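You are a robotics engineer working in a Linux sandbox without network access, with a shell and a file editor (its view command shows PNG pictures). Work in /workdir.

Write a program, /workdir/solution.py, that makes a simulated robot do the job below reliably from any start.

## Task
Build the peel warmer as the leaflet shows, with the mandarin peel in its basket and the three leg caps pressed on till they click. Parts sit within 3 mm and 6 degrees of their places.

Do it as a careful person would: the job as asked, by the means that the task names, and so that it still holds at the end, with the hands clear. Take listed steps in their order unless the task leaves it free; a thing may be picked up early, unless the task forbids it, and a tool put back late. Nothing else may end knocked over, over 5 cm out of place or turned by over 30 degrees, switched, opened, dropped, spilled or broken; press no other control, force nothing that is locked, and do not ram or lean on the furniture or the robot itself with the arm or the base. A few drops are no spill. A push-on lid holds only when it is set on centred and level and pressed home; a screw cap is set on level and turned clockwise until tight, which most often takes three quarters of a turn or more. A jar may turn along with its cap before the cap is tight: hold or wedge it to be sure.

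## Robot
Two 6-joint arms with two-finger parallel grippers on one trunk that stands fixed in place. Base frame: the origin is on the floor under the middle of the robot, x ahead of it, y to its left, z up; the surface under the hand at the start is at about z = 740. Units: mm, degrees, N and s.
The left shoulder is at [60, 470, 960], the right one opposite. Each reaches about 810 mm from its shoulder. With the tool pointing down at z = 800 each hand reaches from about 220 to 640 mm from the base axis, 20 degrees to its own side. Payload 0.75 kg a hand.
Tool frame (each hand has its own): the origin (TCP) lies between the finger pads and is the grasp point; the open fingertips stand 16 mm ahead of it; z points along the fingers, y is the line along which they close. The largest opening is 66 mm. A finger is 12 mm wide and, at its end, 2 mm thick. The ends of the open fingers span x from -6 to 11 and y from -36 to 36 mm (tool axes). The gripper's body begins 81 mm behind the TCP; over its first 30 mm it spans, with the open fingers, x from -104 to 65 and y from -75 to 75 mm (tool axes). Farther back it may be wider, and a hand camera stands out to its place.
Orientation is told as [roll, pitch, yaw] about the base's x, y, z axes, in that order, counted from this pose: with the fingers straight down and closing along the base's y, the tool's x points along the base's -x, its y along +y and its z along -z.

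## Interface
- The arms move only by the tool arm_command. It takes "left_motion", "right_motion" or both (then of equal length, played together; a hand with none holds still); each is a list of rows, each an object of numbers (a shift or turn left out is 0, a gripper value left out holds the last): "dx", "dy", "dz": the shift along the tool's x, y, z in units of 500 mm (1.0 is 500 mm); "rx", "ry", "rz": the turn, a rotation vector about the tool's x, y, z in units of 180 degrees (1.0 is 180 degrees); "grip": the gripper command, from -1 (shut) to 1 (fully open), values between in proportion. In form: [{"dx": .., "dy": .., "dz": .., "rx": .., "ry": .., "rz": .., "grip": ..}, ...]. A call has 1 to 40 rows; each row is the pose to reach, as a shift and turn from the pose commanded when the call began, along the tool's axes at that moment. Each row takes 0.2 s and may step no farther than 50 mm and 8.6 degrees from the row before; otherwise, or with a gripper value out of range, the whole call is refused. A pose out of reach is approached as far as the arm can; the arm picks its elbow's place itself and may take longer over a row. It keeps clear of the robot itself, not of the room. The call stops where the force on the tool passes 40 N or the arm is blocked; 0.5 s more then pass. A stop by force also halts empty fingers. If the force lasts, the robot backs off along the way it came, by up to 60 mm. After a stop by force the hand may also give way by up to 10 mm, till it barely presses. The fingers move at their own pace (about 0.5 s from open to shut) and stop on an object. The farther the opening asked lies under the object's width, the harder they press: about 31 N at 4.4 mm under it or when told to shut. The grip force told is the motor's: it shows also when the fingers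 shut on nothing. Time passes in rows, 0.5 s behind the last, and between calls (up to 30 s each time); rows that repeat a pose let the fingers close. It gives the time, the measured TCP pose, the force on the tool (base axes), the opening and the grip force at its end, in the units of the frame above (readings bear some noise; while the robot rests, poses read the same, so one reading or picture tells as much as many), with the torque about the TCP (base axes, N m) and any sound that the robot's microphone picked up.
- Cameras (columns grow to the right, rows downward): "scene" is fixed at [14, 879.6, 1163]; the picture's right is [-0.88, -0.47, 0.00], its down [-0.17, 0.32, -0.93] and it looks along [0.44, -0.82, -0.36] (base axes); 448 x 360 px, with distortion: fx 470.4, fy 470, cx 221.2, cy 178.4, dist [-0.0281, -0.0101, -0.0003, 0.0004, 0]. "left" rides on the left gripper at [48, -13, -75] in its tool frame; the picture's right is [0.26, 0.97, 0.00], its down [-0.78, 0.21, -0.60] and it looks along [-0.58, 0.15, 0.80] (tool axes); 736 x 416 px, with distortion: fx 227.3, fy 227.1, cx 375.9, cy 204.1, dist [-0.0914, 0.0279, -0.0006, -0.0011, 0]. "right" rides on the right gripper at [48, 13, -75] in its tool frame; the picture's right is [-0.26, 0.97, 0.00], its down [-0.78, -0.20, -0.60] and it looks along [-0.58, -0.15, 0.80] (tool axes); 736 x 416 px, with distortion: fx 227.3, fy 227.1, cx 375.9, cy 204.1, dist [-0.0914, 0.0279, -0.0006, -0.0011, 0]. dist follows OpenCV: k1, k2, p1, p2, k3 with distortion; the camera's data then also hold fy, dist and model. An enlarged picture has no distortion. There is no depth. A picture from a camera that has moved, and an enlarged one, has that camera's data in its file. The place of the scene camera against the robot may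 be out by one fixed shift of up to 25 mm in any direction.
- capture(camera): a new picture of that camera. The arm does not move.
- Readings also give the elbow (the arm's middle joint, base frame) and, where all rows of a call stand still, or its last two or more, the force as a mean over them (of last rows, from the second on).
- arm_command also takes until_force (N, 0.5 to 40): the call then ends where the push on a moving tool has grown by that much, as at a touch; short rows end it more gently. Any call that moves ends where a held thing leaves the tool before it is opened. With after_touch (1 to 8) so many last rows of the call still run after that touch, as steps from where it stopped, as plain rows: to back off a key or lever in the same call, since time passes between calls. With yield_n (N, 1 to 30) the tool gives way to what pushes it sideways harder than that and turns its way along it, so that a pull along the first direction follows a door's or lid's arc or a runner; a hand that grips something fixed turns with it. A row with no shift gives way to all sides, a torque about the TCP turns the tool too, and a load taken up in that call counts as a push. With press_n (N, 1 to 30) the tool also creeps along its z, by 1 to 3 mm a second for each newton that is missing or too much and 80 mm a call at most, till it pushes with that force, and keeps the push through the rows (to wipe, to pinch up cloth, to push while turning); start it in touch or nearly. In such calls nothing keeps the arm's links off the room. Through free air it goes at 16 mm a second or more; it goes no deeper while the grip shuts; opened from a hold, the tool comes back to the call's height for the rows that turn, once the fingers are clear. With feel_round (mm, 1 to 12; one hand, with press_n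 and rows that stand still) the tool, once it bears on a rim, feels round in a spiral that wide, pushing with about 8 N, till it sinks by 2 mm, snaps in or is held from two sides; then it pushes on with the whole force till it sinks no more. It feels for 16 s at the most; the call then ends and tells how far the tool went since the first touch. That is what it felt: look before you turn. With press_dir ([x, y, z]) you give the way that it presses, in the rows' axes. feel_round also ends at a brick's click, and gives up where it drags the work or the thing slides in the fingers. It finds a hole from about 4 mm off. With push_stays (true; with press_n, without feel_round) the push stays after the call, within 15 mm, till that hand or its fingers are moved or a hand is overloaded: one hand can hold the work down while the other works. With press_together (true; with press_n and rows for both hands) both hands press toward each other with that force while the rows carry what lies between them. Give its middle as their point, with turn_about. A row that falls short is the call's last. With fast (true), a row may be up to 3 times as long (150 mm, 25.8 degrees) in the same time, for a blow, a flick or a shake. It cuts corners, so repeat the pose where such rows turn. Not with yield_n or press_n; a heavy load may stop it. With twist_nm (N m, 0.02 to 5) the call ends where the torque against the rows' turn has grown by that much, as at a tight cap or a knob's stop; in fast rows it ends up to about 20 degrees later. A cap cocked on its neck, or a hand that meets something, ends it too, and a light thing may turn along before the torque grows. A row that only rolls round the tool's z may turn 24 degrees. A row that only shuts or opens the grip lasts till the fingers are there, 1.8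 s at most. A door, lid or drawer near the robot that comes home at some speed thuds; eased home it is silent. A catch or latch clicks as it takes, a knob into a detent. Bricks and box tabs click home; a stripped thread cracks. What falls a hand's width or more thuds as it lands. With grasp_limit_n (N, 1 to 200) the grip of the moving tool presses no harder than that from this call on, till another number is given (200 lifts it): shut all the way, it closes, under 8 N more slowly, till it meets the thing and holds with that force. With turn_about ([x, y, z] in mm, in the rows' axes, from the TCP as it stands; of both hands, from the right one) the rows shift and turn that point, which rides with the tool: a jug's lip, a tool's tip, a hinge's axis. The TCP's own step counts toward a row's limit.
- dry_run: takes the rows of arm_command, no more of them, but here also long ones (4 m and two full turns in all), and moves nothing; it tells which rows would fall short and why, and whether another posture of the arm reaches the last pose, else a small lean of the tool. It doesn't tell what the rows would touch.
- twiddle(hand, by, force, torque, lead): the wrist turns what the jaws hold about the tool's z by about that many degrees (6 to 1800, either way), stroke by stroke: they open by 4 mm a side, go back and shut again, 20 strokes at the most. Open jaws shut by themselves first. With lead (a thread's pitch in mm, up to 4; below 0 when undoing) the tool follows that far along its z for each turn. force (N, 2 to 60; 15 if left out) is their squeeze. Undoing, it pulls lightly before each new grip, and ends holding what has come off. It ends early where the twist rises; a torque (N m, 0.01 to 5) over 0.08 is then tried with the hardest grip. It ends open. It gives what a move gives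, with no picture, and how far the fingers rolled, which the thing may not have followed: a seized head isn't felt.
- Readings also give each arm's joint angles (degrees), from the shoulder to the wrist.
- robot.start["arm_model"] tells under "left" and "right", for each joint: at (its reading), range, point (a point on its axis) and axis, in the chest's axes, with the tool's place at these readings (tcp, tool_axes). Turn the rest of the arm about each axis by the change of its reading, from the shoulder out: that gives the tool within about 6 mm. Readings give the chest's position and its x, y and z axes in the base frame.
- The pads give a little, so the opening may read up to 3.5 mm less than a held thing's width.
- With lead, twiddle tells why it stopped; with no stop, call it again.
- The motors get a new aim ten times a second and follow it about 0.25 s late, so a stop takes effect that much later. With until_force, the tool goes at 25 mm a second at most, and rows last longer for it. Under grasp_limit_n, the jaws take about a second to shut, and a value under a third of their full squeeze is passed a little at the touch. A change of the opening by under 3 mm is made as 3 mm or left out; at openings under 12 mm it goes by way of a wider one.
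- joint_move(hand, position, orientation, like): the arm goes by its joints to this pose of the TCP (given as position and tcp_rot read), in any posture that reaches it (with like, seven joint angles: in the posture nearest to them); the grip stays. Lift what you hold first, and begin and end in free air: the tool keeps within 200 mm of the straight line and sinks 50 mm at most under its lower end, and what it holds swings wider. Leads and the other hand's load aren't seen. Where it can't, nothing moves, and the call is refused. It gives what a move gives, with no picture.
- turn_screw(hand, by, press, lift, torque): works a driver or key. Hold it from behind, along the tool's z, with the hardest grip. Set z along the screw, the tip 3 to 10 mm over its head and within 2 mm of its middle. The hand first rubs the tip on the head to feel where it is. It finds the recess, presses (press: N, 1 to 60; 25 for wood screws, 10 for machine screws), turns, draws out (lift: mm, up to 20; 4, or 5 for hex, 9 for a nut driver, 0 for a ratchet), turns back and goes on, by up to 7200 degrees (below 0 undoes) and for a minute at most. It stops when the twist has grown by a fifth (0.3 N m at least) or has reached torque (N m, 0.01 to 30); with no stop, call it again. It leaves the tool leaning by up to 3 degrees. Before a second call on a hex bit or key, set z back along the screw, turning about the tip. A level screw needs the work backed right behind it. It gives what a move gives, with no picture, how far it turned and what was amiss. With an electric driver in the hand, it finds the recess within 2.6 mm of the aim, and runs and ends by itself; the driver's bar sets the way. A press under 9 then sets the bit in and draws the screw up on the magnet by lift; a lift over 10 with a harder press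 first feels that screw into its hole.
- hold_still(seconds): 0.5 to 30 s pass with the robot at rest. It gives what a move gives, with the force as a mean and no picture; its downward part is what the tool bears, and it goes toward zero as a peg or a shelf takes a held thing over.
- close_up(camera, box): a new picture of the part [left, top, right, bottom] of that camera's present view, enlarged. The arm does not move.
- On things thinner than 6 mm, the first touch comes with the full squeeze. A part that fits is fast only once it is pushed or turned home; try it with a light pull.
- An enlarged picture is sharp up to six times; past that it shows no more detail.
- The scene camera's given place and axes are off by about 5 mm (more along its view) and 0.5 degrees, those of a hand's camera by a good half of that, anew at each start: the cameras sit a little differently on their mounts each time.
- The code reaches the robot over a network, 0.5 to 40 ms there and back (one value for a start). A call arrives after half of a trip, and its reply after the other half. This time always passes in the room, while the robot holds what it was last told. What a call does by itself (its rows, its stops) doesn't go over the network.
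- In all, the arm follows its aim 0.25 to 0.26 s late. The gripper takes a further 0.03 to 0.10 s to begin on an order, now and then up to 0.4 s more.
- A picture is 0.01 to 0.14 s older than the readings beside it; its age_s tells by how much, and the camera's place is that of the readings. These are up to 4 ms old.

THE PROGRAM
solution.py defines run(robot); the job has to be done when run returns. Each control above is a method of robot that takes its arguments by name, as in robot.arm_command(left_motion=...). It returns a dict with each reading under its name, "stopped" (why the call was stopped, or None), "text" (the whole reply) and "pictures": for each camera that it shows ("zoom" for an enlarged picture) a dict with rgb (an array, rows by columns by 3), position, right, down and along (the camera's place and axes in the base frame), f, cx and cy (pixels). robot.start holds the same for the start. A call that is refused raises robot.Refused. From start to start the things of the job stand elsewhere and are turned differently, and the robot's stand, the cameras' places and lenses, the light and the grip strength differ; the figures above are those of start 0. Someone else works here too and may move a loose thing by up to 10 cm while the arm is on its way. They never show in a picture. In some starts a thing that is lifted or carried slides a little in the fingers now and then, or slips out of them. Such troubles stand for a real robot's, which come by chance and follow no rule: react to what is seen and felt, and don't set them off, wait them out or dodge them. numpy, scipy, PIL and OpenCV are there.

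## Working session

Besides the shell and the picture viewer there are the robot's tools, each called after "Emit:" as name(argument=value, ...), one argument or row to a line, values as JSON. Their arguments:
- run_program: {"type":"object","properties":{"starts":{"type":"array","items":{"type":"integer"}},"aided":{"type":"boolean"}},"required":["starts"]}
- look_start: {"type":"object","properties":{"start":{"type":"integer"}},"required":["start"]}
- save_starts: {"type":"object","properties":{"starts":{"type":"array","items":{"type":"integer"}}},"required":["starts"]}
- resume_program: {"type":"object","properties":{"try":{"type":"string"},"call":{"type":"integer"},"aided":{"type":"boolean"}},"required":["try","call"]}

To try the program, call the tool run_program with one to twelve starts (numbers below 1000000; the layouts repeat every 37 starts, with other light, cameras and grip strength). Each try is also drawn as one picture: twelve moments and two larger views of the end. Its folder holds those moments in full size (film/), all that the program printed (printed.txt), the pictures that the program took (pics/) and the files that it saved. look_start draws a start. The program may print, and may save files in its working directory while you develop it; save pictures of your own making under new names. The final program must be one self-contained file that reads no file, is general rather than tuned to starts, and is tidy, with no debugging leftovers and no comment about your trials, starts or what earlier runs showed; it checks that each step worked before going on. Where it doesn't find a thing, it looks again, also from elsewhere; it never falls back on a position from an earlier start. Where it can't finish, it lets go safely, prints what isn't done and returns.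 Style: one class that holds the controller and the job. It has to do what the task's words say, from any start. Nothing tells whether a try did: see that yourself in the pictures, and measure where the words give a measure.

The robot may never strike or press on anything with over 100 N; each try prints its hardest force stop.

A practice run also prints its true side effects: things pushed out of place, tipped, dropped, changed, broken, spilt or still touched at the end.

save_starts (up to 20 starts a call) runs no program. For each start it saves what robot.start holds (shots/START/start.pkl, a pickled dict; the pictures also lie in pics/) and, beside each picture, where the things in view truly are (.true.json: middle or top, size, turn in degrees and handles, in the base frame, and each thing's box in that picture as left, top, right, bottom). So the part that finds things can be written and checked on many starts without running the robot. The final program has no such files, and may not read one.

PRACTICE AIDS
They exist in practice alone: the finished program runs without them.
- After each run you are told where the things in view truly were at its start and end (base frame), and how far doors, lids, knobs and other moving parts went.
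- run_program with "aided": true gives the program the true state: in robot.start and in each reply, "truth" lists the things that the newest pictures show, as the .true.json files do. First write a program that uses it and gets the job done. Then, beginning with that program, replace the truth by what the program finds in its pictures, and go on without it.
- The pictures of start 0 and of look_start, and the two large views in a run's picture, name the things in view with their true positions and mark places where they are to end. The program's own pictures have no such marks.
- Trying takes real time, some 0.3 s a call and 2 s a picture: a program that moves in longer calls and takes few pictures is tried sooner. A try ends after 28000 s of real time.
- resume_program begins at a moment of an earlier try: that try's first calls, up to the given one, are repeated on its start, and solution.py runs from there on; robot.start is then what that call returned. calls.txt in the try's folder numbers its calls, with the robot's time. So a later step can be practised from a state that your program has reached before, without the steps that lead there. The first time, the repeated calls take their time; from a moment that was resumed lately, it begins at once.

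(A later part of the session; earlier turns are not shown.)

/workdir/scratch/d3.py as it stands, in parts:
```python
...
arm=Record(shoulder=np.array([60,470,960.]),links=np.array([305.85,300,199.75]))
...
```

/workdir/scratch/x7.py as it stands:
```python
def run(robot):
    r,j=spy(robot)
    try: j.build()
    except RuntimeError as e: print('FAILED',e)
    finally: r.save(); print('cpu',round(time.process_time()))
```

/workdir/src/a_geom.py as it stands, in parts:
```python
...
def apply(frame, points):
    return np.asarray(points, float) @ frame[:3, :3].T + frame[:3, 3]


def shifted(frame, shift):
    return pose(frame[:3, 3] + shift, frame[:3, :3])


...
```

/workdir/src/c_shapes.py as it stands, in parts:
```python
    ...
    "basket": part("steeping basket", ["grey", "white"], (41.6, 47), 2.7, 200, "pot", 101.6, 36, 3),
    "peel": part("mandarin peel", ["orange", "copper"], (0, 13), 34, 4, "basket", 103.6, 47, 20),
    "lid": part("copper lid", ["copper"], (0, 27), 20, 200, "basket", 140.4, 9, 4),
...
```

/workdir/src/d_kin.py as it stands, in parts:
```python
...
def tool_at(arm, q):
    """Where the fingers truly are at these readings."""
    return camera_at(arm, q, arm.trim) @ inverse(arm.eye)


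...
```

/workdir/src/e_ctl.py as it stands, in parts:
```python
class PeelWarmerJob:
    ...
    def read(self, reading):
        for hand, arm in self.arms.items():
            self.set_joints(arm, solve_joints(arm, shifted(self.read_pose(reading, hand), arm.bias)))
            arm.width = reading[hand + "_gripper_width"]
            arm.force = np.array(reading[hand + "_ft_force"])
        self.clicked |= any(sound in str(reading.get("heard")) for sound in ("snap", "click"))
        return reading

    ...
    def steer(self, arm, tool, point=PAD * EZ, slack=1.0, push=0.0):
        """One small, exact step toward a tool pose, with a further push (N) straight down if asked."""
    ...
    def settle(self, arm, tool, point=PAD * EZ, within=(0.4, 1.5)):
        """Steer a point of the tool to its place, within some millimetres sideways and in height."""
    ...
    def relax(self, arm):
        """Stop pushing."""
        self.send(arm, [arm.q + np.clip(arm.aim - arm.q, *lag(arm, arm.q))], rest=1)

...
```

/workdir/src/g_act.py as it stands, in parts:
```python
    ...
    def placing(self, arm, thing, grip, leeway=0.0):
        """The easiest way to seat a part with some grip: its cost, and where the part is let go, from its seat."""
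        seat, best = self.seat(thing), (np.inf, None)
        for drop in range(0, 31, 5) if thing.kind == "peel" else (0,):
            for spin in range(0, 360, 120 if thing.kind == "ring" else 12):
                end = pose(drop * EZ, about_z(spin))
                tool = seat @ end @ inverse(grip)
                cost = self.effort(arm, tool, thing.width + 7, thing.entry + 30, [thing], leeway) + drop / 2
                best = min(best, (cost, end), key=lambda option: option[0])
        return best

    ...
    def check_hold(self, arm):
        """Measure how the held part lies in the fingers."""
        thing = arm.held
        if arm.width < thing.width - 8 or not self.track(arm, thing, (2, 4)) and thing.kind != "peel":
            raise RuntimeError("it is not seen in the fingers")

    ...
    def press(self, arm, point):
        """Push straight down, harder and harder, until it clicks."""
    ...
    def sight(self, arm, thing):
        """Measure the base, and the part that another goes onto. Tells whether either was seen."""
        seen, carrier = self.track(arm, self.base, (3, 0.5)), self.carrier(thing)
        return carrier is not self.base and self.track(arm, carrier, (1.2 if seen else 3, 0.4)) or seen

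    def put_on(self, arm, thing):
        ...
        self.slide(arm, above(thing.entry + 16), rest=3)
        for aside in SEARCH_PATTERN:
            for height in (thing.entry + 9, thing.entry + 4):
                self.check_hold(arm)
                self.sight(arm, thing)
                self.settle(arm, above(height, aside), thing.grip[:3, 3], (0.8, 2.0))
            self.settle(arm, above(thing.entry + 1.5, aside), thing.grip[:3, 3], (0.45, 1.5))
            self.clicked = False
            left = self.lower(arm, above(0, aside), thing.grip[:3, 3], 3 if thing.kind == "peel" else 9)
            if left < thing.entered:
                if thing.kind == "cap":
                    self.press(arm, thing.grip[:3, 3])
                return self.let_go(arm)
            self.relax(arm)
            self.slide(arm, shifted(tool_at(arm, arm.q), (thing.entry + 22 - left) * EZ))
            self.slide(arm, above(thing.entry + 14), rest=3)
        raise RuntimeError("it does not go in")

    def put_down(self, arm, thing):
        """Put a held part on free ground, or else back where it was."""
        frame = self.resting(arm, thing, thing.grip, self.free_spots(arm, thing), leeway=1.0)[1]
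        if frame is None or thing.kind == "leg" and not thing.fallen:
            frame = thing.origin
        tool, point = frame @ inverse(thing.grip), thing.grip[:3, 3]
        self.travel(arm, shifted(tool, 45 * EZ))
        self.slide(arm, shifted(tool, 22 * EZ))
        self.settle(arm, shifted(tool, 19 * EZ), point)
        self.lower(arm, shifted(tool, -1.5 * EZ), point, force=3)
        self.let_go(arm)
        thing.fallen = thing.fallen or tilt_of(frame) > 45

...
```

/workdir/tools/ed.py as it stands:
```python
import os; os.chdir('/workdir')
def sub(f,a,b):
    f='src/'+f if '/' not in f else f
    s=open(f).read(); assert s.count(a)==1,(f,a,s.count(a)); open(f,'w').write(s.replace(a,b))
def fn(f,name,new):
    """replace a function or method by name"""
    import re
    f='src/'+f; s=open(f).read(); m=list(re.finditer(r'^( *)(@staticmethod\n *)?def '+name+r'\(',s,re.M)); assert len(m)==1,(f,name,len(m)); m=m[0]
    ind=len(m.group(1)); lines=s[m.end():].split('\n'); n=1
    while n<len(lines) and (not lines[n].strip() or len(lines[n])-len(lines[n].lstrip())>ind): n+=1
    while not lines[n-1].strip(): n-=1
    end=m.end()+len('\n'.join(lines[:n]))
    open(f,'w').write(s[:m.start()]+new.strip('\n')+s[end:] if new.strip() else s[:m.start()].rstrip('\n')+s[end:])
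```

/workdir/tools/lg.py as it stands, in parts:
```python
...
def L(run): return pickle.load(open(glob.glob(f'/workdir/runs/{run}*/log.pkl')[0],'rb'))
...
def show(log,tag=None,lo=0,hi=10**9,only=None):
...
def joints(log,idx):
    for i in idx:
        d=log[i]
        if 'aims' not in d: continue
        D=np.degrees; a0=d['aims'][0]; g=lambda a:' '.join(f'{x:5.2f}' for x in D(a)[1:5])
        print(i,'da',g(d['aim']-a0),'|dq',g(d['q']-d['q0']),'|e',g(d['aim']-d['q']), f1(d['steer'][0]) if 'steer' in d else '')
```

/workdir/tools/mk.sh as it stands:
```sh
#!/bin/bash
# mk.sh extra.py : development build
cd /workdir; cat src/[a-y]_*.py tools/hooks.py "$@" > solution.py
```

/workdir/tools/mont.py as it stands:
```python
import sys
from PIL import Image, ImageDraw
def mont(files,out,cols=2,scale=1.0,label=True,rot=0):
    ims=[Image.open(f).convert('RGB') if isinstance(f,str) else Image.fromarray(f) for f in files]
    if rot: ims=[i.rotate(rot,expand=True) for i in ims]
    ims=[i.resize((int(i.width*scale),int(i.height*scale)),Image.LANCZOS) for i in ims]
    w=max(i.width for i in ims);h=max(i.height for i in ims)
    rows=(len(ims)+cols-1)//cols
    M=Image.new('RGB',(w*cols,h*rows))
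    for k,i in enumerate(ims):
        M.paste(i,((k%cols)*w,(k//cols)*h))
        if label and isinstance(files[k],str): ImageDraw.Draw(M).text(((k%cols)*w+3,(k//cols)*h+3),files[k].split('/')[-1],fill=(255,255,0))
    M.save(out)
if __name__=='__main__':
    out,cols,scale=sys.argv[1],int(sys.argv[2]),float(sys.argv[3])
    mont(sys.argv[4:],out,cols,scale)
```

View /workdir/scratch/o.png

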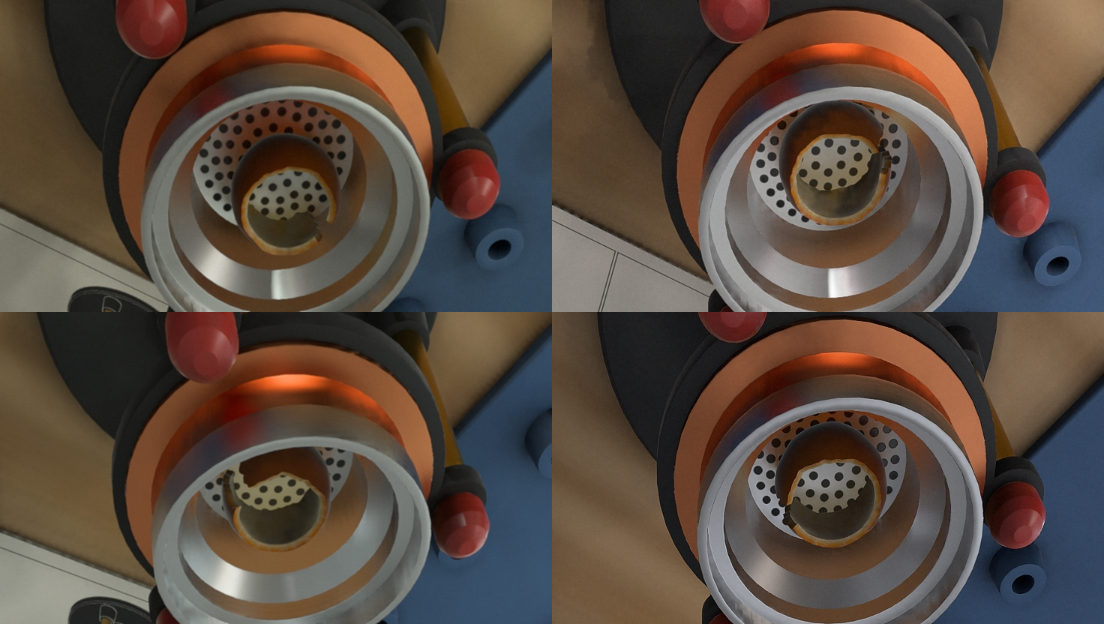

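```bash
cd /workdir && cat > scratch/s1.py <<'E'
exec(open('/workdir/tools/lg.py').read())
log=L('023_start1')
for tag in ('pot','basket','peel','lid'):
    idx=[i for i,d in enumerate(log) if d['tag']==tag]
    p=[i for i in idx if 'put_on' in log[i]['stack']]
    lo=[i for i in p if 'lower' in log[i]['stack']][0]
    last=[i for i in p if i<lo and 'track' in log[i]][-3]
    show(log,tag,last,p[-1]+3); print()
E
python3 scratch/s1.py
```

```text
668 0 close put_on/track pot True [496.6 68.9 869.1] ax[0.3 -0.1] f0.65 n233 grip[32.9 39.9 48.0] gax[-36.5 0.1 -44.2]
669 0 close put_on/track base True [496.9 69.1 741.2] ax[0.0 0.2] f0.61 n43
670 0 close put_on/track ring True [496.9 69.4 853.1] ax[0.0 0.2] f0.68 n36
671 757 arm_c put_on/settle/steer miss[-0.6 0.2 -1.2] tz864.9 F[-6.0 -7.1 -2.5]
672 758 arm_c put_on/settle/steer miss[0.1 -1.1 -0.1] tz862.4 F[-4.7 -5.4 -1.2]
673 759 arm_c put_on/settle/steer miss[2.9 -0.5 0.6] tz862.4 F[-3.3 -3.7 -1.5]
674 760 arm_c put_on/settle/steer miss[0.5 0.5 -0.1] tz862.4 F[0.8 -0.5 -0.5]
675 761 arm_c put_on/settle/steer miss[-0.3 0.1 -1.5] tz862.4 F[0.7 0.8 -0.7]
676 762 arm_c put_on/lower/steer miss[-0.5 0.0 0.9] tz857.9 F[1.9 2.2 -0.2]
677 763 arm_c put_on/lower/steer miss[-0.5 -0.1 -0.3] tz855.9 F[0.6 1.2 0.4]
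678 764 arm_c put_on/lower/steer miss[-0.4 0.6 2.7] tz852.6 F[0.5 1.3 0.5]
679 765 arm_c put_on/lower/steer miss[-1.8 -2.5 -9.1] tz855.3 F[1.2 2.0 0.6] push2.0
680 766 arm_c put_on/lower/steer miss[0.8 0.9 2.4] tz843.1 F[0.1 1.9 0.4]
681 767 arm_c put_on/lower/steer miss[-2.2 -3.0 -9.3] tz845.5 F[-7.0 -8.9 -1.4] push2.0
682 768 arm_c put_on/lower/steer miss[1.0 1.5 3.0] tz833.2 F[-1.2 -1.1 0.8]
683 769 arm_c put_on/lower/steer miss[-1.8 -3.5 -7.5] tz836.3 F[-4.6 -7.0 -2.6] push2.0
684 770 arm_c put_on/lower/steer miss[0.4 1.5 3.1] tz825.8 F[0.8 1.6 0.5]
685 771 arm_c put_on/lower/steer miss[-0.6 -1.6 -5.7] tz828.9 F[1.4 0.9 1.8] push2.0
686 772 arm_c put_on/let_go at[520.1 36.1 872.4] w3.5 F[1.5 2.7 1.8]
687 773 arm_c put_on/let_go at[520.1 36.2 872.2] w8.8 F[-3.8 -3.6 2.0]
688 775 arm_c put_on/let_go/steer miss[1.3 -0.7 -2.0] tz876.1 F[9.3 12.6 -2.2]
689 777 arm_c put_on/let_go/slide at[490.5 14.4 918.9] w8.8 F[8.4 9.4 -1.1]
690 0 close track base True [496.6 67.6 741.4] ax[0.1 0.2] f0.51 n136
691 0 close track ring True [496.4 67.8 853.2] ax[0.0 0.1] f0.56 n109
692 0 close track pot True [496.4 67.4 822.9] ax[-0.1 -0.1] f0.72 n326

724 0 close put_on/track basket True [499.0 65.5 887.6] ax[-0.1 0.3] f0.71 n389 grip[29.4 -42.2 46.9] gax[-36.8 0.8 -43.9]
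725 0 close put_on/track base True [496.5 67.5 740.5] ax[0.1 -0.2] f0.61 n170
726 0 close put_on/track pot True [496.5 67.3 822.3] ax[0.1 -0.1] f0.77 n159
727 818 arm_c put_on/settle/steer miss[0.1 1.3 5.8] tz882.1 F[-3.7 -4.2 -0.3]
728 819 arm_c put_on/settle/steer miss[-0.8 -0.4 -1.0] tz882.1 F[-7.6 -10.1 -1.2]
729 820 arm_c put_on/settle/steer miss[-0.5 -0.3 -0.9] tz882.1 F[-7.2 -8.0 -1.3]
730 821 arm_c put_on/settle/steer miss[0.6 1.5 0.9] tz879.6 F[-2.0 -1.8 1.8]
731 822 arm_c put_on/settle/steer miss[1.3 -0.5 0.0] tz879.6 F[-2.8 -4.2 -0.1]
732 823 arm_c put_on/settle/steer miss[-0.3 0.7 -1.1] tz879.6 F[2.0 2.1 1.5]
733 824 arm_c put_on/settle/steer miss[-2.6 1.2 -1.8] tz879.6 F[-6.5 -8.7 -1.3]
734 825 arm_c put_on/settle/steer miss[-1.4 -0.4 0.3] tz879.6 F[-9.2 -10.7 -1.8]
735 826 arm_c put_on/settle/steer miss[1.1 -0.3 0.8] tz879.6 F[-7.9 -9.7 -0.6]
736 827 arm_c put_on/settle/steer miss[0.1 1.2 1.2] tz879.6 F[-3.9 -4.4 -0.9]
737 828 arm_c put_on/lower/steer miss[0.1 0.8 2.4] tz877.8 F[-3.6 -4.4 0.0]
738 829 arm_c put_on/lower/steer miss[-1.6 -3.8 -10.2] tz880.2 F[-2.4 -2.3 1.8] push2.0
739 830 arm_c put_on/lower/steer miss[1.2 1.6 1.8] tz867.0 F[1.2 1.5 2.8]
740 831 arm_c put_on/lower/steer miss[-1.5 -2.0 -6.1] tz868.8 F[-2.1 -2.6 0.0] push2.0
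741 832 arm_c put_on/lower/steer miss[1.0 -0.3 1.3] tz859.8 F[0.6 1.2 2.5]
742 833 arm_c put_on/lower/steer miss[0.6 -1.0 -1.3] tz858.1 F[-1.0 -2.5 1.9]
743 834 arm_c put_on/lower/steer miss[0.2 -0.3 -3.5] tz853.8 F[3.1 3.5 0.9]
744 835 arm_c put_on/lower/steer miss[0.2 -0.1 0.1] tz847.3 F[3.3 3.8 2.1]
745 836 arm_c put_on/lower/steer miss[0.1 -0.2 -0.8] tz844.4 F[3.6 3.8 0.9]
746 837 arm_c put_on/lower/steer miss[0.2 -0.1 1.4] tz842.1 F[-1.2 -1.2 0.9]
747 838 arm_c put_on/lower/steer miss[-1.1 0.9 -1.6] tz843.5 F[6.1 7.6 7.3] push2.0
748 839 arm_c put_on/let_go at[457.9 83.4 889.6] w2.1 F[1.7 2.8 3.8]
749 840 arm_c put_on/let_go at[457.6 83.9 889.5] w10.1 F[1.5 0.9 3.9]
750 842 arm_c put_on/let_go/steer miss[-0.4 1.3 -2.4] tz893.3 F[7.8 11.3 -3.3]
751 844 arm_c put_on/let_go/slide at[442.0 46.8 933.4] w10.1 F[9.4 10.5 -0.2]
752 0 close track base True [496.7 67.8 741.2] ax[0.1 -0.0] f0.48 n291
753 0 close track pot True [496.8 67.5 822.7] ax[-0.1 -0.2] f0.58 n143
754 0 close track basket True [495.9 67.0 842.4] ax[0.1 0.0] f0.78 n456

782 0 close put_on/track peel True [496.4 67.1 900.2] ax[0.7 -0.2] f0.37 n127 grip[8.3 0.5 22.1] gax[-35.3 -3.9 -44.9]
783 0 close put_on/track base True [496.3 68.0 740.7] ax[-0.1 -0.3] f0.62 n224
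784 0 close put_on/track basket True [495.8 67.2 842.6] ax[0.0 -0.1] f0.74 n346
785 884 arm_c put_on/settle/steer miss[-0.6 0.9 0.4] tz895.6 F[11.3 15.6 -0.9]
786 885 arm_c put_on/settle/steer miss[0.1 -1.3 -0.6] tz895.6 F[11.7 15.1 -0.5]
787 887 arm_c put_on/settle/steer miss[-1.5 1.1 -1.3] tz895.6 F[2.9 4.5 1.9]
788 888 arm_c put_on/settle/steer miss[-0.1 0.2 -1.2] tz895.6 F[3.1 3.9 2.0]
789 888 arm_c put_on/lower/steer miss[0.1 0.2 1.6] tz891.4 F[4.2 4.3 2.2]
790 889 arm_c put_on/lower/steer miss[1.0 -0.6 2.6] tz890.0 F[-2.3 -3.1 1.1]
791 890 arm_c put_on/let_go at[496.1 66.5 906.2] w35.7 F[-3.9 -5.6 0.4]
792 892 arm_c put_on/let_go at[496.0 66.3 905.9] w40.9 F[-3.7 -4.4 1.0]
793 893 arm_c put_on/let_go/steer miss[0.5 0.7 -1.9] tz909.8 F[10.4 14.3 -0.8]
794 895 arm_c put_on/let_go/slide at[468.8 38.6 950.6] w40.9 F[8.9 11.9 -0.5]
795 897 arm_c peel_is_in at[467.7 37.3 950.4] w0.0 F[3.4 5.1 -2.0]
796 899 arm_c peel_is_in/travel at[439.8 -8.7 1019.9] w0.0 F[1.8 2.1 -3.4]
797 0 close peel_is_in

826 0 close put_on/track lid True [495.8 66.2 899.3] ax[-0.1 0.3] f0.68 n278 grip[17.7 -0.2 30.6] gax[-37.3 0.0 -43.5]
827 0 close put_on/track base True [496.3 68.4 741.1] ax[-0.3 -0.5] f0.53 n157
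828 0 close put_on/track basket True [495.7 67.3 842.9] ax[-0.3 -0.4] f0.67 n160
829 935 arm_c put_on/settle/steer miss[-0.6 0.2 -3.7] tz894.7 F[2.9 3.1 1.9]
830 936 arm_c put_on/settle/steer miss[-1.0 -0.1 -1.9] tz894.7 F[-7.4 -9.1 -1.4]
831 937 arm_c put_on/settle/steer miss[0.1 0.9 4.5] tz894.7 F[-8.5 -12.2 -1.6]
832 938 arm_c put_on/settle/steer miss[1.0 0.1 1.0] tz894.7 F[-8.0 -9.2 -1.0]
833 939 arm_c put_on/settle/steer miss[-0.9 1.2 -0.4] tz894.7 F[-8.3 -10.0 -1.2]
834 940 arm_c put_on/settle/steer miss[0.4 0.1 -0.4] tz894.7 F[-7.1 -11.2 -1.7]
835 940 arm_c put_on/settle/steer miss[0.6 -0.0 1.3] tz892.2 F[-4.1 -6.3 0.1]
836 941 arm_c put_on/settle/steer miss[0.5 -0.0 1.2] tz892.2 F[-1.3 -3.1 0.9]
837 942 arm_c put_on/settle/steer miss[0.1 0.5 1.1] tz892.2 F[-3.0 -5.5 0.4]
838 943 arm_c put_on/settle/steer miss[0.7 1.2 1.2] tz892.2 F[1.8 2.1 0.2]
839 944 arm_c put_on/settle/steer miss[-1.0 -0.3 -1.0] tz892.2 F[-7.2 -9.5 -0.9]
840 945 arm_c put_on/settle/steer miss[0.9 1.6 -0.4] tz892.2 F[3.0 2.2 1.4]
841 946 arm_c put_on/settle/steer miss[-0.4 -1.9 -2.2] tz892.2 F[-6.6 -9.6 -1.5]
842 947 arm_c put_on/lower/steer miss[0.1 -0.7 2.7] tz887.0 F[-7.5 -10.6 -0.5]
843 948 arm_c put_on/lower/steer miss[-0.5 1.3 -1.6] tz889.7 F[0.9 1.2 2.0] push2.0
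844 949 arm_c put_on/lower/steer miss[-0.8 -0.6 -2.1] tz885.1 F[-5.5 -7.3 0.2]
845 950 arm_c put_on/lower/steer miss[0.7 0.9 1.5] tz881.7 F[-0.1 -2.0 1.9]
846 951 arm_c put_on/lower/steer miss[-0.8 -0.4 -1.6] tz883.2 F[-4.1 -6.8 4.5] push2.0
847 952 arm_c put_on/let_go at[494.9 67.1 907.7] w18.5 F[-7.3 -9.8 0.5]
848 954 arm_c put_on/let_go at[494.6 67.1 903.5] w26.6 F[1.8 2.7 3.0]
849 955 arm_c put_on/let_go/steer miss[0.1 -0.6 -3.3] tz907.5 F[6.0 7.9 -2.7]
850 957 arm_c put_on/let_go/slide at[468.6 39.2 948.2] w26.6 F[9.3 12.1 0.1]
851 0 close track base True [496.7 68.5 740.4] ax[-0.4 -0.5] f0.54 n258
852 0 close track basket True [495.4 67.6 842.1] ax[-0.1 -0.2] f0.81 n285
853 0 close track lid True [495.0 67.1 881.2] ax[0.1 0.6] f0.61 n183
```

```bash
cd /workdir && cat > scratch/s1.py <<'E'
exec(open('/workdir/tools/lg.py').read())
log=L('023_start1')
print(np.degrees(log[678]['q']).round()); joints(log,range(671,686))
print(np.degrees(log[738]['q']).round()); joints(log,range(727,748))
E
python3 scratch/s1.py; sed -n 1,40p tools/dev.py | cut -c1-170
```

```text
[ 51.  60.  38. -17.  45.  20.]
671 da  0.32  0.16  0.00 -0.52 |dq  0.49  0.02  0.20 -0.40 |e -0.61 -0.72  0.17 -0.30 [-0.6 0.2 -1.2]
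672 da  0.00  0.31 -0.59 -0.37 |dq -0.03  0.28 -0.00 -0.15 |e -0.58 -0.69 -0.42 -0.52 [0.1 -1.1 -0.1]
673 da  0.00  0.09 -0.75 -0.20 |dq  0.13 -0.16 -1.05 -0.29 |e -0.71 -0.43 -0.12 -0.43 [2.9 -0.5 0.6]
674 da  0.00  0.00  0.00  0.68 |dq -0.05  0.16 -0.38  0.09 |e -0.66 -0.59  0.26  0.16 [0.5 0.5 -0.1]
675 da  0.00  0.00  0.00  0.16 |dq  0.01  0.16  0.03  0.03 |e -0.68 -0.75  0.23  0.29 [-0.3 0.1 -1.5]
676 da  0.14  0.31 -0.18 -0.75 |dq  0.12  0.11 -0.10 -0.12 |e -0.66 -0.55  0.15 -0.34 [-0.5 0.0 0.9]
677 da  0.07  0.49 -0.28 -0.62 |dq -0.01  0.70 -0.16 -0.78 |e -0.57 -0.76  0.03 -0.17 [-0.5 -0.1 -0.3]
678 da  0.22  0.17 -0.22 -0.34 |dq  0.06  0.00  0.16 -0.22 |e -0.42 -0.59 -0.35 -0.30 [-0.4 0.6 2.7]
679 da  0.31  0.24 -0.19  0.45 |dq  0.55  0.27 -0.26  0.31 |e -0.66 -0.62 -0.28 -0.16 [-1.8 -2.5 -9.1]
680 da  0.00  0.89 -0.49 -1.87 |dq  0.03  0.47 -0.52 -1.31 |e -0.68 -0.20 -0.24 -0.71 [0.8 0.9 2.4]
681 da  0.31  0.22  0.26  0.39 |dq  0.22  1.03 -0.16 -0.40 |e -0.59 -1.01  0.18  0.09 [-2.2 -3.0 -9.3]
682 da  0.01  0.93 -0.77 -2.07 |dq  0.11  0.27 -0.23 -1.57 |e -0.69 -0.35 -0.36 -0.42 [1.0 1.5 3.0]
683 da  0.31  0.21 -0.01  0.56 |dq  0.16  0.74 -0.41  0.16 |e -0.54 -0.88  0.04 -0.02 [-1.8 -3.5 -7.5]
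684 da  0.20  0.50 -0.31 -1.65 |dq  0.13  0.16  0.10 -1.31 |e -0.48 -0.54 -0.38 -0.36 [0.4 1.5 3.1]
685 da  0.31  0.22 -0.06  0.45 |dq  0.38  0.15 -0.31  0.09 |e -0.55 -0.47 -0.13 -0.01 [-0.6 -1.6 -5.7]
[ 51.  59.  37.  12.  49. -24.]
727 da  0.46  0.00  0.00 -0.56 |dq  0.07 -0.12 -0.07 -0.20 |e -0.31 -1.07 -0.03  0.19 [0.1 1.3 5.8]
728 da  0.45  0.00 -0.24  0.00 |dq  0.51 -0.03 -0.26  0.23 |e -0.37 -1.04  0.00 -0.04 [-0.8 -0.4 -1.0]
729 da  0.00 -0.06 -0.03 -0.16 |dq -0.02  0.04  0.03 -0.05 |e -0.35 -1.14 -0.06 -0.15 [-0.5 -0.3 -0.9]
730 da  0.15  0.00 -0.01 -0.26 |dq  0.37 -0.41  0.07 -0.25 |e -0.56 -0.72 -0.13 -0.16 [0.6 1.5 0.9]
731 da  0.00  0.00 -0.17  0.67 |dq  0.01  0.03 -0.63  0.19 |e -0.57 -0.76  0.33  0.33 [1.3 -0.5 0.0]
732 da  0.00  0.00  0.68  0.11 |dq  0.02  0.17  0.72 -0.06 |e -0.58 -0.92  0.29  0.50 [-0.3 0.7 -1.1]
733 da  0.00 -0.20  0.35  0.30 |dq  0.07 -0.15  0.86  0.59 |e -0.65 -0.96 -0.23  0.21 [-2.6 1.2 -1.8]
734 da  0.00 -0.28 -0.74  0.00 |dq -0.04 -0.41 -0.82  0.43 |e -0.62 -0.83 -0.15 -0.22 [-1.4 -0.4 0.3]
735 da  0.06  0.00  0.00 -0.69 |dq  0.10 -0.10 -0.44 -0.38 |e -0.66 -0.73  0.29 -0.53 [1.1 -0.3 0.8]
736 da  0.00  0.00  0.89  0.45 |dq -0.10  0.20  1.02 -0.29 |e -0.56 -0.93  0.16  0.21 [0.1 1.2 1.2]
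737 da  0.24  0.00  0.02  0.06 |dq  0.06 -0.01  0.26  0.02 |e -0.39 -0.92 -0.08  0.25 [0.1 0.8 2.4]
738 da  0.31  0.86  0.00  0.37 |dq  0.49  0.38 -0.24  0.56 |e -0.57 -0.45  0.16  0.05 [-1.6 -3.8 -10.2]
739 da  0.00  0.90  0.46 -1.91 |dq  0.05  0.64  0.75 -1.71 |e -0.62 -0.18 -0.13 -0.15 [1.2 1.6 1.8]
740 da  0.31  0.21  0.01  0.45 |dq  0.23  0.37 -0.07  0.15 |e -0.55 -0.34 -0.05  0.15 [-1.5 -2.0 -6.1]
741 da  0.00  0.82  0.31 -1.64 |dq -0.03  0.66  0.02 -1.21 |e -0.51 -0.17  0.24 -0.28 [1.0 -0.3 1.3]
742 da  0.00  0.69  0.39 -0.88 |dq  0.36  0.04  0.05 -0.18 |e -0.88  0.47  0.58 -0.97 [0.6 -1.0 -1.3]
743 da  0.00  0.70  0.49 -0.92 |dq  0.06  1.31  0.59 -1.68 |e -0.93 -0.14  0.49 -0.22 [0.2 -0.3 -3.5]
744 da  0.00  0.69  0.41 -0.82 |dq  0.03  0.59  0.39 -0.66 |e -0.97 -0.04  0.50 -0.38 [0.2 -0.1 0.1]
745 da  0.00  0.67  0.30 -0.86 |dq -0.11  1.10  0.39 -1.34 |e -0.85 -0.47  0.41  0.10 [0.1 -0.2 -0.8]
746 da  0.14  0.00  0.10 -0.06 |dq  0.04 -0.07 -0.00  0.02 |e -0.76 -0.40  0.52  0.03 [0.2 -0.1 1.4]
747 da  0.31  0.23  0.08  0.45 |dq -0.06  0.50  0.98 -0.38 |e -0.39 -0.67 -0.38  0.85 [-1.1 0.9 -1.6]
import sys,pickle,time,glob,os
sys.path.insert(0,'/workdir/tools')
from mont import mont
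for f in ('a_geom','b_vis','c_shapes','c_tint','d_grip','d_kin'):
    if os.path.exists(f'/workdir/src/{f}.py'): exec(open(f'/workdir/src/{f}.py').read())
np.set_printoptions(precision=2,suppress=True,linewidth=200)
def camframe(p):
    return pose(p['position'],Rotation.from_matrix(np.array([p['right'],p['down'],p['along']]).T).as_matrix())
def draw(view,items,scale=1,others=()):
    im=cv2.resize(view.rgb,None,fx=scale,fy=scale,interpolation=cv2.INTER_CUBIC)
    for it in items:
        s,T=it[:2]; col=it[2] if len(it)>2 else (0,255,0)
        sc=view.f/np.linalg.norm(T[:3,3]-view.frame[:3,3])
        P,_,w=visible_edges(view,s,T,5/sc/scale,others)
        for (u,v),k in zip((project(view,apply(T,P))[0]+.5)*scale-.5,w):
            cv2.circle(im,(int(u*16),int(v*16)),10,col if k==1 else (255,255,0),-1,cv2.LINE_AA,4)
    return im
def hough(fits,places,rr,zz,step=0.1,nphi=72,power=1.0):
    R,Z=np.meshgrid(np.arange(*rr,step),np.arange(*zz,step)[::-1]); acc=np.zeros(R.shape); cnt=np.zeros(R.shape)+1e-9
    for v,T in fits:
        gx,gy=(cv2.Sobel(v.tone,cv2.CV_32F,*d,scale=.25) for d in((1,0),(0,1)))
        G=np.dstack([(gx*gx).sum(2),(gx*gy).sum(2),(gy*gy).sum(2)])
        for ox,oy in places:
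            for ph in np.linspace(0,2*np.pi,nphi,endpoint=False)+np.random.rand():
                o=np.array([np.cos(ph),np.sin(ph),0]); P=apply(T,R[...,None]*o+Z[...,None]*EZ+[ox,oy,0])
                px=project(v,P)[0]; t=T[:3,:3]@np.array([-o[1],o[0],0])
                a=unit(project(v,P[::10,::10].reshape(-1,3).mean(0)+.1*t)[0]-project(v,P[::10,::10].reshape(-1,3).mean(0))[0]); n=np.array([a[1],-a[0]])
                g=sample(G,px); s=g[...,0]*n[0]**2+2*g[...,1]*n[0]*n[1]+g[...,2]*n[1]**2; tot=g[...,0]+g[...,2]+1e-9
                m=inside(v,px); s=np.maximum(s,0); acc+=m*(s/tot)**3*np.minimum(np.sqrt(s),.25)**power; cnt+=m
    return acc/cnt,rr,zz,step
def hshow(H,zoom=2,prof=None):
    A,rr,zz,step=H; A=(A-A.min())/(np.percentile(A,99.9)-A.min()); im=cv2.applyColorMap((np.clip(A,0,1)**.8*255).astype(np.uint8),cv2.COLORMAP_INFERNO)[...,::-1]
    im=np.ascontiguousarray(cv2.resize(im,None,fx=zoom,fy=zoom)); k=zoom/step; X=lambda r:int((r-rr[0])*k+zoom/2); Y=lambda z:int((zz[1]-step-z)*k+zoom/2)
    for r in range(int(np.ceil(rr[0])),int(rr[1])+1):
        cv2.line(im,(X(r),0),(X(r),8 if r%5 else 16),(255,255,255),1)
        if r%5==0: cv2.putText(im,str(r),(X(r)+2,26),0,.4,(255,255,255),1)
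    for z in range(int(np.ceil(zz[0])),int(zz[1])+1):
        cv2.line(im,(0,Y(z)),(8 if z%5 else 16,Y(z)),(255,255,255),1)
        if z%5==0: cv2.putText(im,str(z),(18,Y(z)+4),0,.4,(255,255,255),1)
    if prof is not None: cv2.polylines(im,[np.array([(X(p[0]),Y(p[1])) for p in prof])],True,(0,255,0),1)
```

```bash
cd /workdir && cat > scratch/e1.py <<'E'
exec(open('/workdir/tools/ed.py').read())
fn('g_act.py','lower','''
    def lower(self, arm, tool, point, force=8.0):
        """Let a point of a held part down to its place, giving way sideways and pushing lightly where it sticks.
        Tells how far above that place it has come to rest."""
        start = tool_at(arm, arm.q)
        miss, behind, push = apply(start, point) - apply(tool, point), 0.0, 0.0
        tool = shifted(start, -miss)
        while miss[2] > (0.6 if behind < 2 else 1.3):
            stuck = behind > 5
            if stuck and push >= force:
                break
            step = 0.0 if stuck else np.clip(miss[2], 1.5, 3.0)
            wanted = np.r_[0.4 * miss[:2], miss[2] - step]
            after = wanted + self.steer(arm, shifted(tool, wanted), point, push=1.6 * stuck)
            sunk, miss = miss[2] - after[2], after
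            behind, push = max(0.0, behind + step - sunk), max(0.0, push + 1.6 * stuck - sunk / 2)
        return miss[2]

    def centre(self, arm):
        """Shift a nested part through its play toward the base's axis, so that the plays do not add up."""
        self.relax(arm)
        self.check_hold(arm)
        self.sight(arm, arm.held)
        aside = (self.base.frame - arm.held.frame)[:3, 3] * [1, 1, 0]
        self.settle(arm, shifted(tool_at(arm, arm.q), aside), arm.held.grip[:3, 3], (0.9, 2.0))
''')
sub('g_act.py','''3 if thing.kind == "peel" else 9)''','''0 if thing.kind == "peel" else 8)''')
sub('g_act.py','''                    self.press(arm, thing.grip[:3, 3])
''','''                    self.press(arm, thing.grip[:3, 3])
                if thing.kind in ("pot", "basket", "lid"):
                    self.centre(arm)
''')
sub('g_act.py','point, force=3)','point, force=1)')
sub('g_act.py','range(0, 31, 5) if','range(0, 46, 5) if')
sub('c_shapes.py','103.6, 47, 20)','103.6, 47, 7)')
E
python3 scratch/e1.py && tools/mk.sh scratch/x7.py && python3 -c "import solution"
```

```text
(no output)
```

Emit:
run_program(
  starts=[2,5,7,17,23,29],
)

```text
start 2: the program ran to its end; ended at 805 s after 634 calls; force stops 0; side effects: none; picture: runs/024_start2/film.png
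truly, at the start (base frame, mm): peel warmer base middle [535.0, -35.0, 755.0], turned -90.0 degrees; tealight holder middle [346.0, 156.0, 754.0], turned -168.0 degrees; tealight middle [521.0, 213.0, 756.0], turned 1.0 degrees; glass chimney middle [405.0, 354.0, 774.0], turned 98.0 degrees; brass leg middle [437.0, 158.0, 807.0], turned -92.0 degrees; brass leg middle [502.0, 156.0, 807.0], turned -92.0 degrees; brass leg middle [567.0, 154.0, 807.0], turned -92.0 degrees; pot ring middle [517.0, 315.0, 759.0], turned -92.0 degrees; copper pot middle [560.0, -208.0, 776.0], turned -90.0 degrees; steeping basket middle [651.0, -383.0, 769.0], turned 170.0 degrees; mandarin peel middle [366.0, -152.0, 758.0], turned 151.0 degrees; copper lid middle [457.0, -280.0, 764.0], turned -90.0 degrees; leg cap middle [421.0, -501.0, 749.0], turned 8.0 degrees; leg cap middle [445.0, -208.0, 757.0], turned 53.0 degrees; leg cap middle [506.0, -446.0, 757.0], turned -44.0 degrees; peel warmer parts board middle [461.0, 272.0, 753.0], turned -92.0 degrees
truly, at the end (base frame, mm): peel warmer base middle [535.0, -35.0, 755.0], turned -90.0 degrees; tealight holder middle [535.0, -35.0, 758.0], turned 132.0 degrees; tealight middle [535.0, -36.0, 767.0], turned 37.0 degrees; glass chimney middle [534.0, -34.0, 778.0], turned 1.0 degrees; brass leg middle [434.0, 161.0, 807.0], turned -90.0 degrees; brass leg middle [499.0, 158.0, 807.0], turned -93.0 degrees; brass leg middle [564.0, 155.0, 807.0], turned -93.0 degrees; pot ring middle [516.0, 317.0, 759.0], turned -93.0 degrees; copper pot middle [560.0, -208.0, 776.0], turned -90.0 degrees; steeping basket middle [651.0, -383.0, 769.0], turned 170.0 degrees; mandarin peel middle [366.0, -152.0, 758.0], turned 151.0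 degrees; copper lid middle [457.0, -280.0, 764.0], turned -90.0 degrees; leg cap middle [421.0, -501.0, 749.0], turned 8.0 degrees; leg cap middle [445.0, -208.0, 757.0], turned 53.0 degrees; leg cap middle [506.0, -446.0, 757.0], turned -44.0 degrees; peel warmer parts board middle [459.0, 275.0, 753.0], turned -93.0 degrees
leg: the base is not where it was
leg: the base is not where it was
leg: the base is not where it was
leg: the base is not where it was
leg: the base is not where it was
leg: the base is not where it was
leg: the base is not where it was
FAILED the leg could not be fitted
cpu 68

start 5: the program ran to its end; ended at 1133 s after 1055 calls; force stops 0; side effects: none; picture: runs/024_start5/film.png
truly, at the start (base frame, mm): peel warmer base middle [485.0, 65.0, 755.0], turned -90.0 degrees; tealight holder middle [341.0, 165.0, 752.0], turned 89.0 degrees; tealight middle [365.0, 291.0, 756.0], turned 44.0 degrees; glass chimney middle [304.0, 475.0, 773.0], turned -18.0 degrees; brass leg middle [415.0, 215.0, 807.0], turned -90.0 degrees; brass leg middle [480.0, 215.0, 807.0], turned -90.0 degrees; brass leg middle [545.0, 215.0, 807.0], turned -90.0 degrees; pot ring middle [489.0, 375.0, 759.0], turned -90.0 degrees; copper pot middle [510.0, -108.0, 776.0], turned -90.0 degrees; steeping basket middle [562.0, -270.0, 772.0], turned 109.0 degrees; mandarin peel middle [382.0, -348.0, 758.0], turned 12.0 degrees; copper lid middle [358.0, -218.0, 764.0], turned 15.0 degrees; leg cap middle [393.0, -16.0, 749.0], turned -12.0 degrees; leg cap middle [341.0, -102.0, 757.0], turned -23.0 degrees; leg cap middle [410.0, -79.0, 757.0], turned 78.0 degrees; peel warmer parts board middle [435.0, -200.0, 744.0], turned -90.0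 degrees
truly, at the end (base frame, mm): peel warmer base middle [485.0, 65.0, 755.0], turned -90.0 degrees; tealight holder middle [485.0, 65.0, 758.0], turned 93.0 degrees; tealight middle [485.0, 65.0, 767.0], turned 103.0 degrees; glass chimney middle [485.0, 65.0, 778.0], turned 151.0 degrees; brass leg middle [547.0, 66.0, 812.0], turned 175.0 degrees; brass leg middle [454.0, 11.0, 812.0], turned -111.0 degrees; brass leg middle [454.0, 119.0, 811.0], turned -102.0 degrees; pot ring middle [480.0, 57.0, 856.0], turned 150.0 degrees; copper pot middle [485.0, 65.0, 850.0], turned -139.0 degrees; steeping basket middle [483.0, 65.0, 867.0], turned -132.0 degrees; copper lid middle [483.0, 65.0, 898.0], turned 110.0 degrees; leg cap middle [454.0, 119.0, 869.0], turned 78.0 degrees; leg cap middle [547.0, 66.0, 869.0], turned 86.0 degrees; leg cap middle [454.0, 11.0, 869.0], turned 114.0 degrees; peel warmer parts board middle [435.0, 330.0, 753.0], turned -90.0 degrees; peel warmer parts board middle [436.0, -199.0, 744.0], turned -90.0 degrees
leg cap: not seated yet
leg cap: not seated yet
cpu 113

start 7: the program ran to its end; ended at 203 s after 193 calls; force stops 1, the hardest at 48 N; side effects: none; picture: runs/024_start7/film.png
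truly, at the start (base frame, mm): peel warmer base middle [448.0, 71.0, 755.0], turned 3.0 degrees; tealight holder middle [355.0, 208.0, 754.0], turned -123.0 degrees; tealight middle [303.0, 282.0, 756.0], turned -57.0 degrees; glass chimney middle [280.0, 418.0, 772.0], turned -29.0 degrees; brass leg middle [415.0, 215.0, 807.0], turned -90.0 degrees; brass leg middle [480.0, 215.0, 807.0], turned -90.0 degrees; brass leg middle [545.0, 215.0, 807.0], turned -90.0 degrees; pot ring middle [489.0, 375.0, 759.0], turned -90.0 degrees; copper pot middle [517.0, -97.0, 776.0], turned -91.0 degrees; steeping basket middle [518.0, -305.0, 772.0], turned -65.0 degrees; mandarin peel middle [368.0, -255.0, 758.0], turned 8.0 degrees; copper lid middle [413.0, -168.0, 764.0], turned -91.0 degrees; leg cap middle [329.0, -387.0, 749.0], turned -177.0 degrees; leg cap middle [389.0, -334.0, 757.0], turned 29.0 degrees; leg cap middle [276.0, -66.0, 749.0], turned -106.0 degrees; peel warmer parts board middle [441.0, -188.0, 744.0], turned -91.0 degrees
truly, at the end (base frame, mm): peel warmer base middle [448.0, 71.0, 755.0], turned 3.0 degrees; tealight holder middle [355.0, 208.0, 754.0], turned -123.0 degrees; tealight middle [303.0, 282.0, 756.0], turned -57.0 degrees; glass chimney middle [280.0, 418.0, 772.0], turned -29.0 degrees; brass leg middle [415.0, 215.0, 807.0], turned -90.0 degrees; brass leg middle [480.0, 215.0, 807.0], turned -90.0 degrees; brass leg middle [545.0, 215.0, 807.0], turned -90.0 degrees; pot ring middle [489.0, 375.0, 759.0], turned -90.0 degrees; copper pot middle [517.0, -97.0, 776.0], turned -91.0 degrees; steeping basket middle [518.0, -305.0, 772.0], turned -65.0 degrees; mandarin peel middle [368.0, -255.0, 758.0], turned 8.0 degrees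; copper lid middle [413.0, -168.0, 764.0], turned -91.0 degrees; leg cap middle [329.0, -387.0, 749.0], turned -177.0 degrees; leg cap middle [389.0, -334.0, 757.0], turned 29.0 degrees; leg cap middle [276.0, -66.0, 749.0], turned -106.0 degrees; peel warmer parts board middle [435.0, 330.0, 753.0], turned -90.0 degrees
FAILED stopped in row 6 (right hand): the force on the tool passed its limit at 48 N (the readings are from after the stop); the commanded pose is now the measured one
cpu 48

start 17: the program ran to its end; ended at 803 s after 633 calls; force stops 0; side effects: none; picture: runs/024_start17/film.png
truly, at the start (base frame, mm): peel warmer base middle [535.0, -35.0, 755.0], turned -90.0 degrees; tealight holder middle [331.0, 197.0, 752.0], turned -4.0 degrees; tealight middle [423.0, 212.0, 756.0], turned -69.0 degrees; glass chimney middle [353.0, 367.0, 774.0], turned 69.0 degrees; brass leg middle [467.0, 137.0, 807.0], turned -88.0 degrees; brass leg middle [532.0, 140.0, 807.0], turned -88.0 degrees; brass leg middle [597.0, 142.0, 807.0], turned -88.0 degrees; pot ring middle [536.0, 300.0, 759.0], turned -88.0 degrees; copper pot middle [561.0, -209.0, 776.0], turned -91.0 degrees; steeping basket middle [576.0, -400.0, 772.0], turned -146.0 degrees; mandarin peel middle [479.0, -296.0, 758.0], turned -1.0 degrees; copper lid middle [356.0, -207.0, 764.0], turned -63.0 degrees; leg cap middle [485.0, -205.0, 757.0], turned 133.0 degrees; leg cap middle [321.0, -369.0, 749.0], turned -83.0 degrees; leg cap middle [485.0, -394.0, 757.0], turned 153.0 degrees; peel warmer parts board middle [485.0, -300.0, 744.0], turned -91.0 degrees
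truly, at the end (base frame, mm): peel warmer base middle [535.0, -35.0, 755.0], turned -90.0 degrees; tealight holder middle [535.0, -35.0, 758.0], turned 115.0 degrees; tealight middle [535.0, -35.0, 767.0], turned -8.0 degrees; glass chimney middle [535.0, -35.0, 778.0], turned 116.0 degrees; brass leg middle [466.0, 139.0, 807.0], turned -85.0 degrees; brass leg middle [531.0, 141.0, 807.0], turned -88.0 degrees; brass leg middle [596.0, 143.0, 807.0], turned -88.0 degrees; pot ring middle [535.0, 301.0, 759.0], turned -88.0 degrees; copper pot middle [561.0, -209.0, 776.0], turned -91.0 degrees; steeping basket middle [576.0, -400.0, 772.0], turned -146.0 degrees; mandarin peel middle [479.0, -296.0, 758.0], turned -1.0 degrees; copper lid middle [356.0, -207.0, 764.0], turned -63.0 degrees; leg cap middle [485.0, -205.0, 757.0], turned 133.0 degrees; leg cap middle [321.0, -369.0, 749.0], turned -83.0 degrees; leg cap middle [485.0, -394.0, 757.0], turned 153.0 degrees; peel warmer parts board middle [483.0, 254.0, 753.0], turned -88.0 degrees
leg: the base is not where it was
leg: the base is not where it was
leg: the base is not where it was
leg: the base is not where it was
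leg: the base is not where it was
leg: the base is not where it was
leg: the base is not where it was
FAILED the leg could not be fitted
cpu 55

start 23: the program ran to its end; ended at 877 s after 734 calls; force stops 0; side effects: none; picture: runs/024_start23/film.png
truly, at the start (base frame, mm): peel warmer base middle [588.0, -37.0, 755.0], turned -97.0 degrees; tealight holder middle [452.0, 110.0, 754.0], turned -72.0 degrees; tealight middle [396.0, 208.0, 756.0], turned -20.0 degrees; glass chimney middle [404.0, 323.0, 774.0], turned -117.0 degrees; brass leg middle [515.0, 115.0, 807.0], turned -90.0 degrees; brass leg middle [580.0, 115.0, 807.0], turned -90.0 degrees; brass leg middle [645.0, 115.0, 807.0], turned -90.0 degrees; pot ring middle [589.0, 275.0, 759.0], turned -90.0 degrees; copper pot middle [610.0, -208.0, 776.0], turned -90.0 degrees; steeping basket middle [611.0, -315.0, 772.0], turned 0.0 degrees; mandarin peel middle [528.0, -186.0, 758.0], turned -88.0 degrees; copper lid middle [383.0, -256.0, 763.0], turned -8.0 degrees; leg cap middle [510.0, -368.0, 757.0], turned 117.0 degrees; leg cap middle [410.0, -128.0, 749.0], turned 4.0 degrees; leg cap middle [467.0, -454.0, 757.0], turned -99.0 degrees; peel warmer parts board middle [535.0, -300.0, 744.0], turned -90.0 degrees
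truly, at the end (base frame, mm): peel warmer base middle [588.0, -37.0, 755.0], turned -97.0 degrees; tealight holder middle [588.0, -37.0, 758.0], turned -91.0 degrees; tealight middle [587.0, -37.0, 767.0], turned 176.0 degrees; glass chimney middle [588.0, -38.0, 778.0], turned -26.0 degrees; brass leg middle [515.0, 116.0, 807.0], turned -78.0 degrees; brass leg middle [580.0, 115.0, 807.0], turned -90.0 degrees; brass leg middle [645.0, 115.0, 807.0], turned -90.0 degrees; pot ring middle [589.0, 275.0, 759.0], turned -90.0 degrees; copper pot middle [610.0, -208.0, 776.0], turned -90.0 degrees; steeping basket middle [611.0, -315.0, 772.0], turned 0.0 degrees; mandarin peel middle [528.0, -186.0, 758.0], turned -88.0 degrees; copper lid middle [383.0, -256.0, 763.0], turned -8.0 degrees; leg cap middle [510.0, -368.0, 757.0], turned 117.0 degrees; leg cap middle [410.0, -128.0, 749.0], turned 4.0 degrees; leg cap middle [467.0, -454.0, 757.0], turned -99.0 degrees; peel warmer parts board middle [535.0, 230.0, 753.0], turned -90.0 degrees
tealight: it cannot be seated as it lies in the fingers
leg: the base is not where it was
leg: the base is not where it was
leg: the base is not where it was
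leg: the base is not where it was
leg: the base is not where it was
leg: the base is not where it was
leg: the base is not where it was
FAILED the leg could not be fitted
cpu 68

start 29: the program ran to its end; ended at 975 s after 811 calls; force stops 0; side effects: none; picture: runs/024_start29/film.png
truly, at the start (base frame, mm): peel warmer base middle [528.0, -87.0, 755.0], turned -84.0 degrees; tealight holder middle [375.0, 185.0, 754.0], turned -176.0 degrees; tealight middle [544.0, 127.0, 756.0], turned 15.0 degrees; glass chimney middle [360.0, 279.0, 774.0], turned -68.0 degrees; brass leg middle [465.0, 78.0, 807.0], turned -91.0 degrees; brass leg middle [530.0, 77.0, 807.0], turned -91.0 degrees; brass leg middle [595.0, 75.0, 807.0], turned -91.0 degrees; pot ring middle [542.0, 236.0, 759.0], turned -91.0 degrees; copper pot middle [576.0, -271.0, 776.0], turned -81.0 degrees; steeping basket middle [591.0, -485.0, 772.0], turned -142.0 degrees; mandarin peel middle [397.0, -488.0, 758.0], turned -123.0 degrees; copper lid middle [396.0, -395.0, 764.0], turned 65.0 degrees; leg cap middle [419.0, -226.0, 757.0], turned 170.0 degrees; leg cap middle [378.0, -176.0, 749.0], turned -7.0 degrees; leg cap middle [512.0, -557.0, 749.0], turned -3.0 degrees; peel warmer parts board middle [485.0, -350.0, 744.0], turned -90.0 degrees
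truly, at the end (base frame, mm): peel warmer base middle [528.0, -87.0, 755.0], turned -84.0 degrees; tealight holder middle [529.0, -88.0, 758.0], turned -144.0 degrees; tealight middle [529.0, -88.0, 767.0], turned 56.0 degrees; glass chimney middle [529.0, -88.0, 778.0], turned -15.0 degrees; brass leg middle [590.0, -80.0, 812.0], turned -107.0 degrees; brass leg middle [503.0, -144.0, 811.0], turned -17.0 degrees; brass leg middle [491.0, -37.0, 811.0], turned -86.0 degrees; pot ring middle [524.0, -96.0, 856.0], turned 156.0 degrees; copper pot middle [577.0, -271.0, 776.0], turned -81.0 degrees; steeping basket middle [592.0, -485.0, 772.0], turned -142.0 degrees; mandarin peel middle [398.0, -488.0, 758.0], turned -123.0 degrees; copper lid middle [397.0, -394.0, 764.0], turned 65.0 degrees; leg cap middle [420.0, -225.0, 757.0], turned 170.0 degrees; leg cap middle [442.0, -293.0, 757.0], turned -68.0 degrees; leg cap middle [512.0, -557.0, 749.0], turned -3.0 degrees; peel warmer parts board middle [486.0, -349.0, 744.0], turned -90.0 degrees
tealight holder: it cannot be seated as it lies in the fingers
leg cap: not seated yet
leg cap: not seated yet
leg cap: not seated yet
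leg cap: not seated yet
leg cap: not seated yet
leg cap: not seated yet
leg cap: not seated yet
FAILED the leg cap could not be fitted
cpu 93
```

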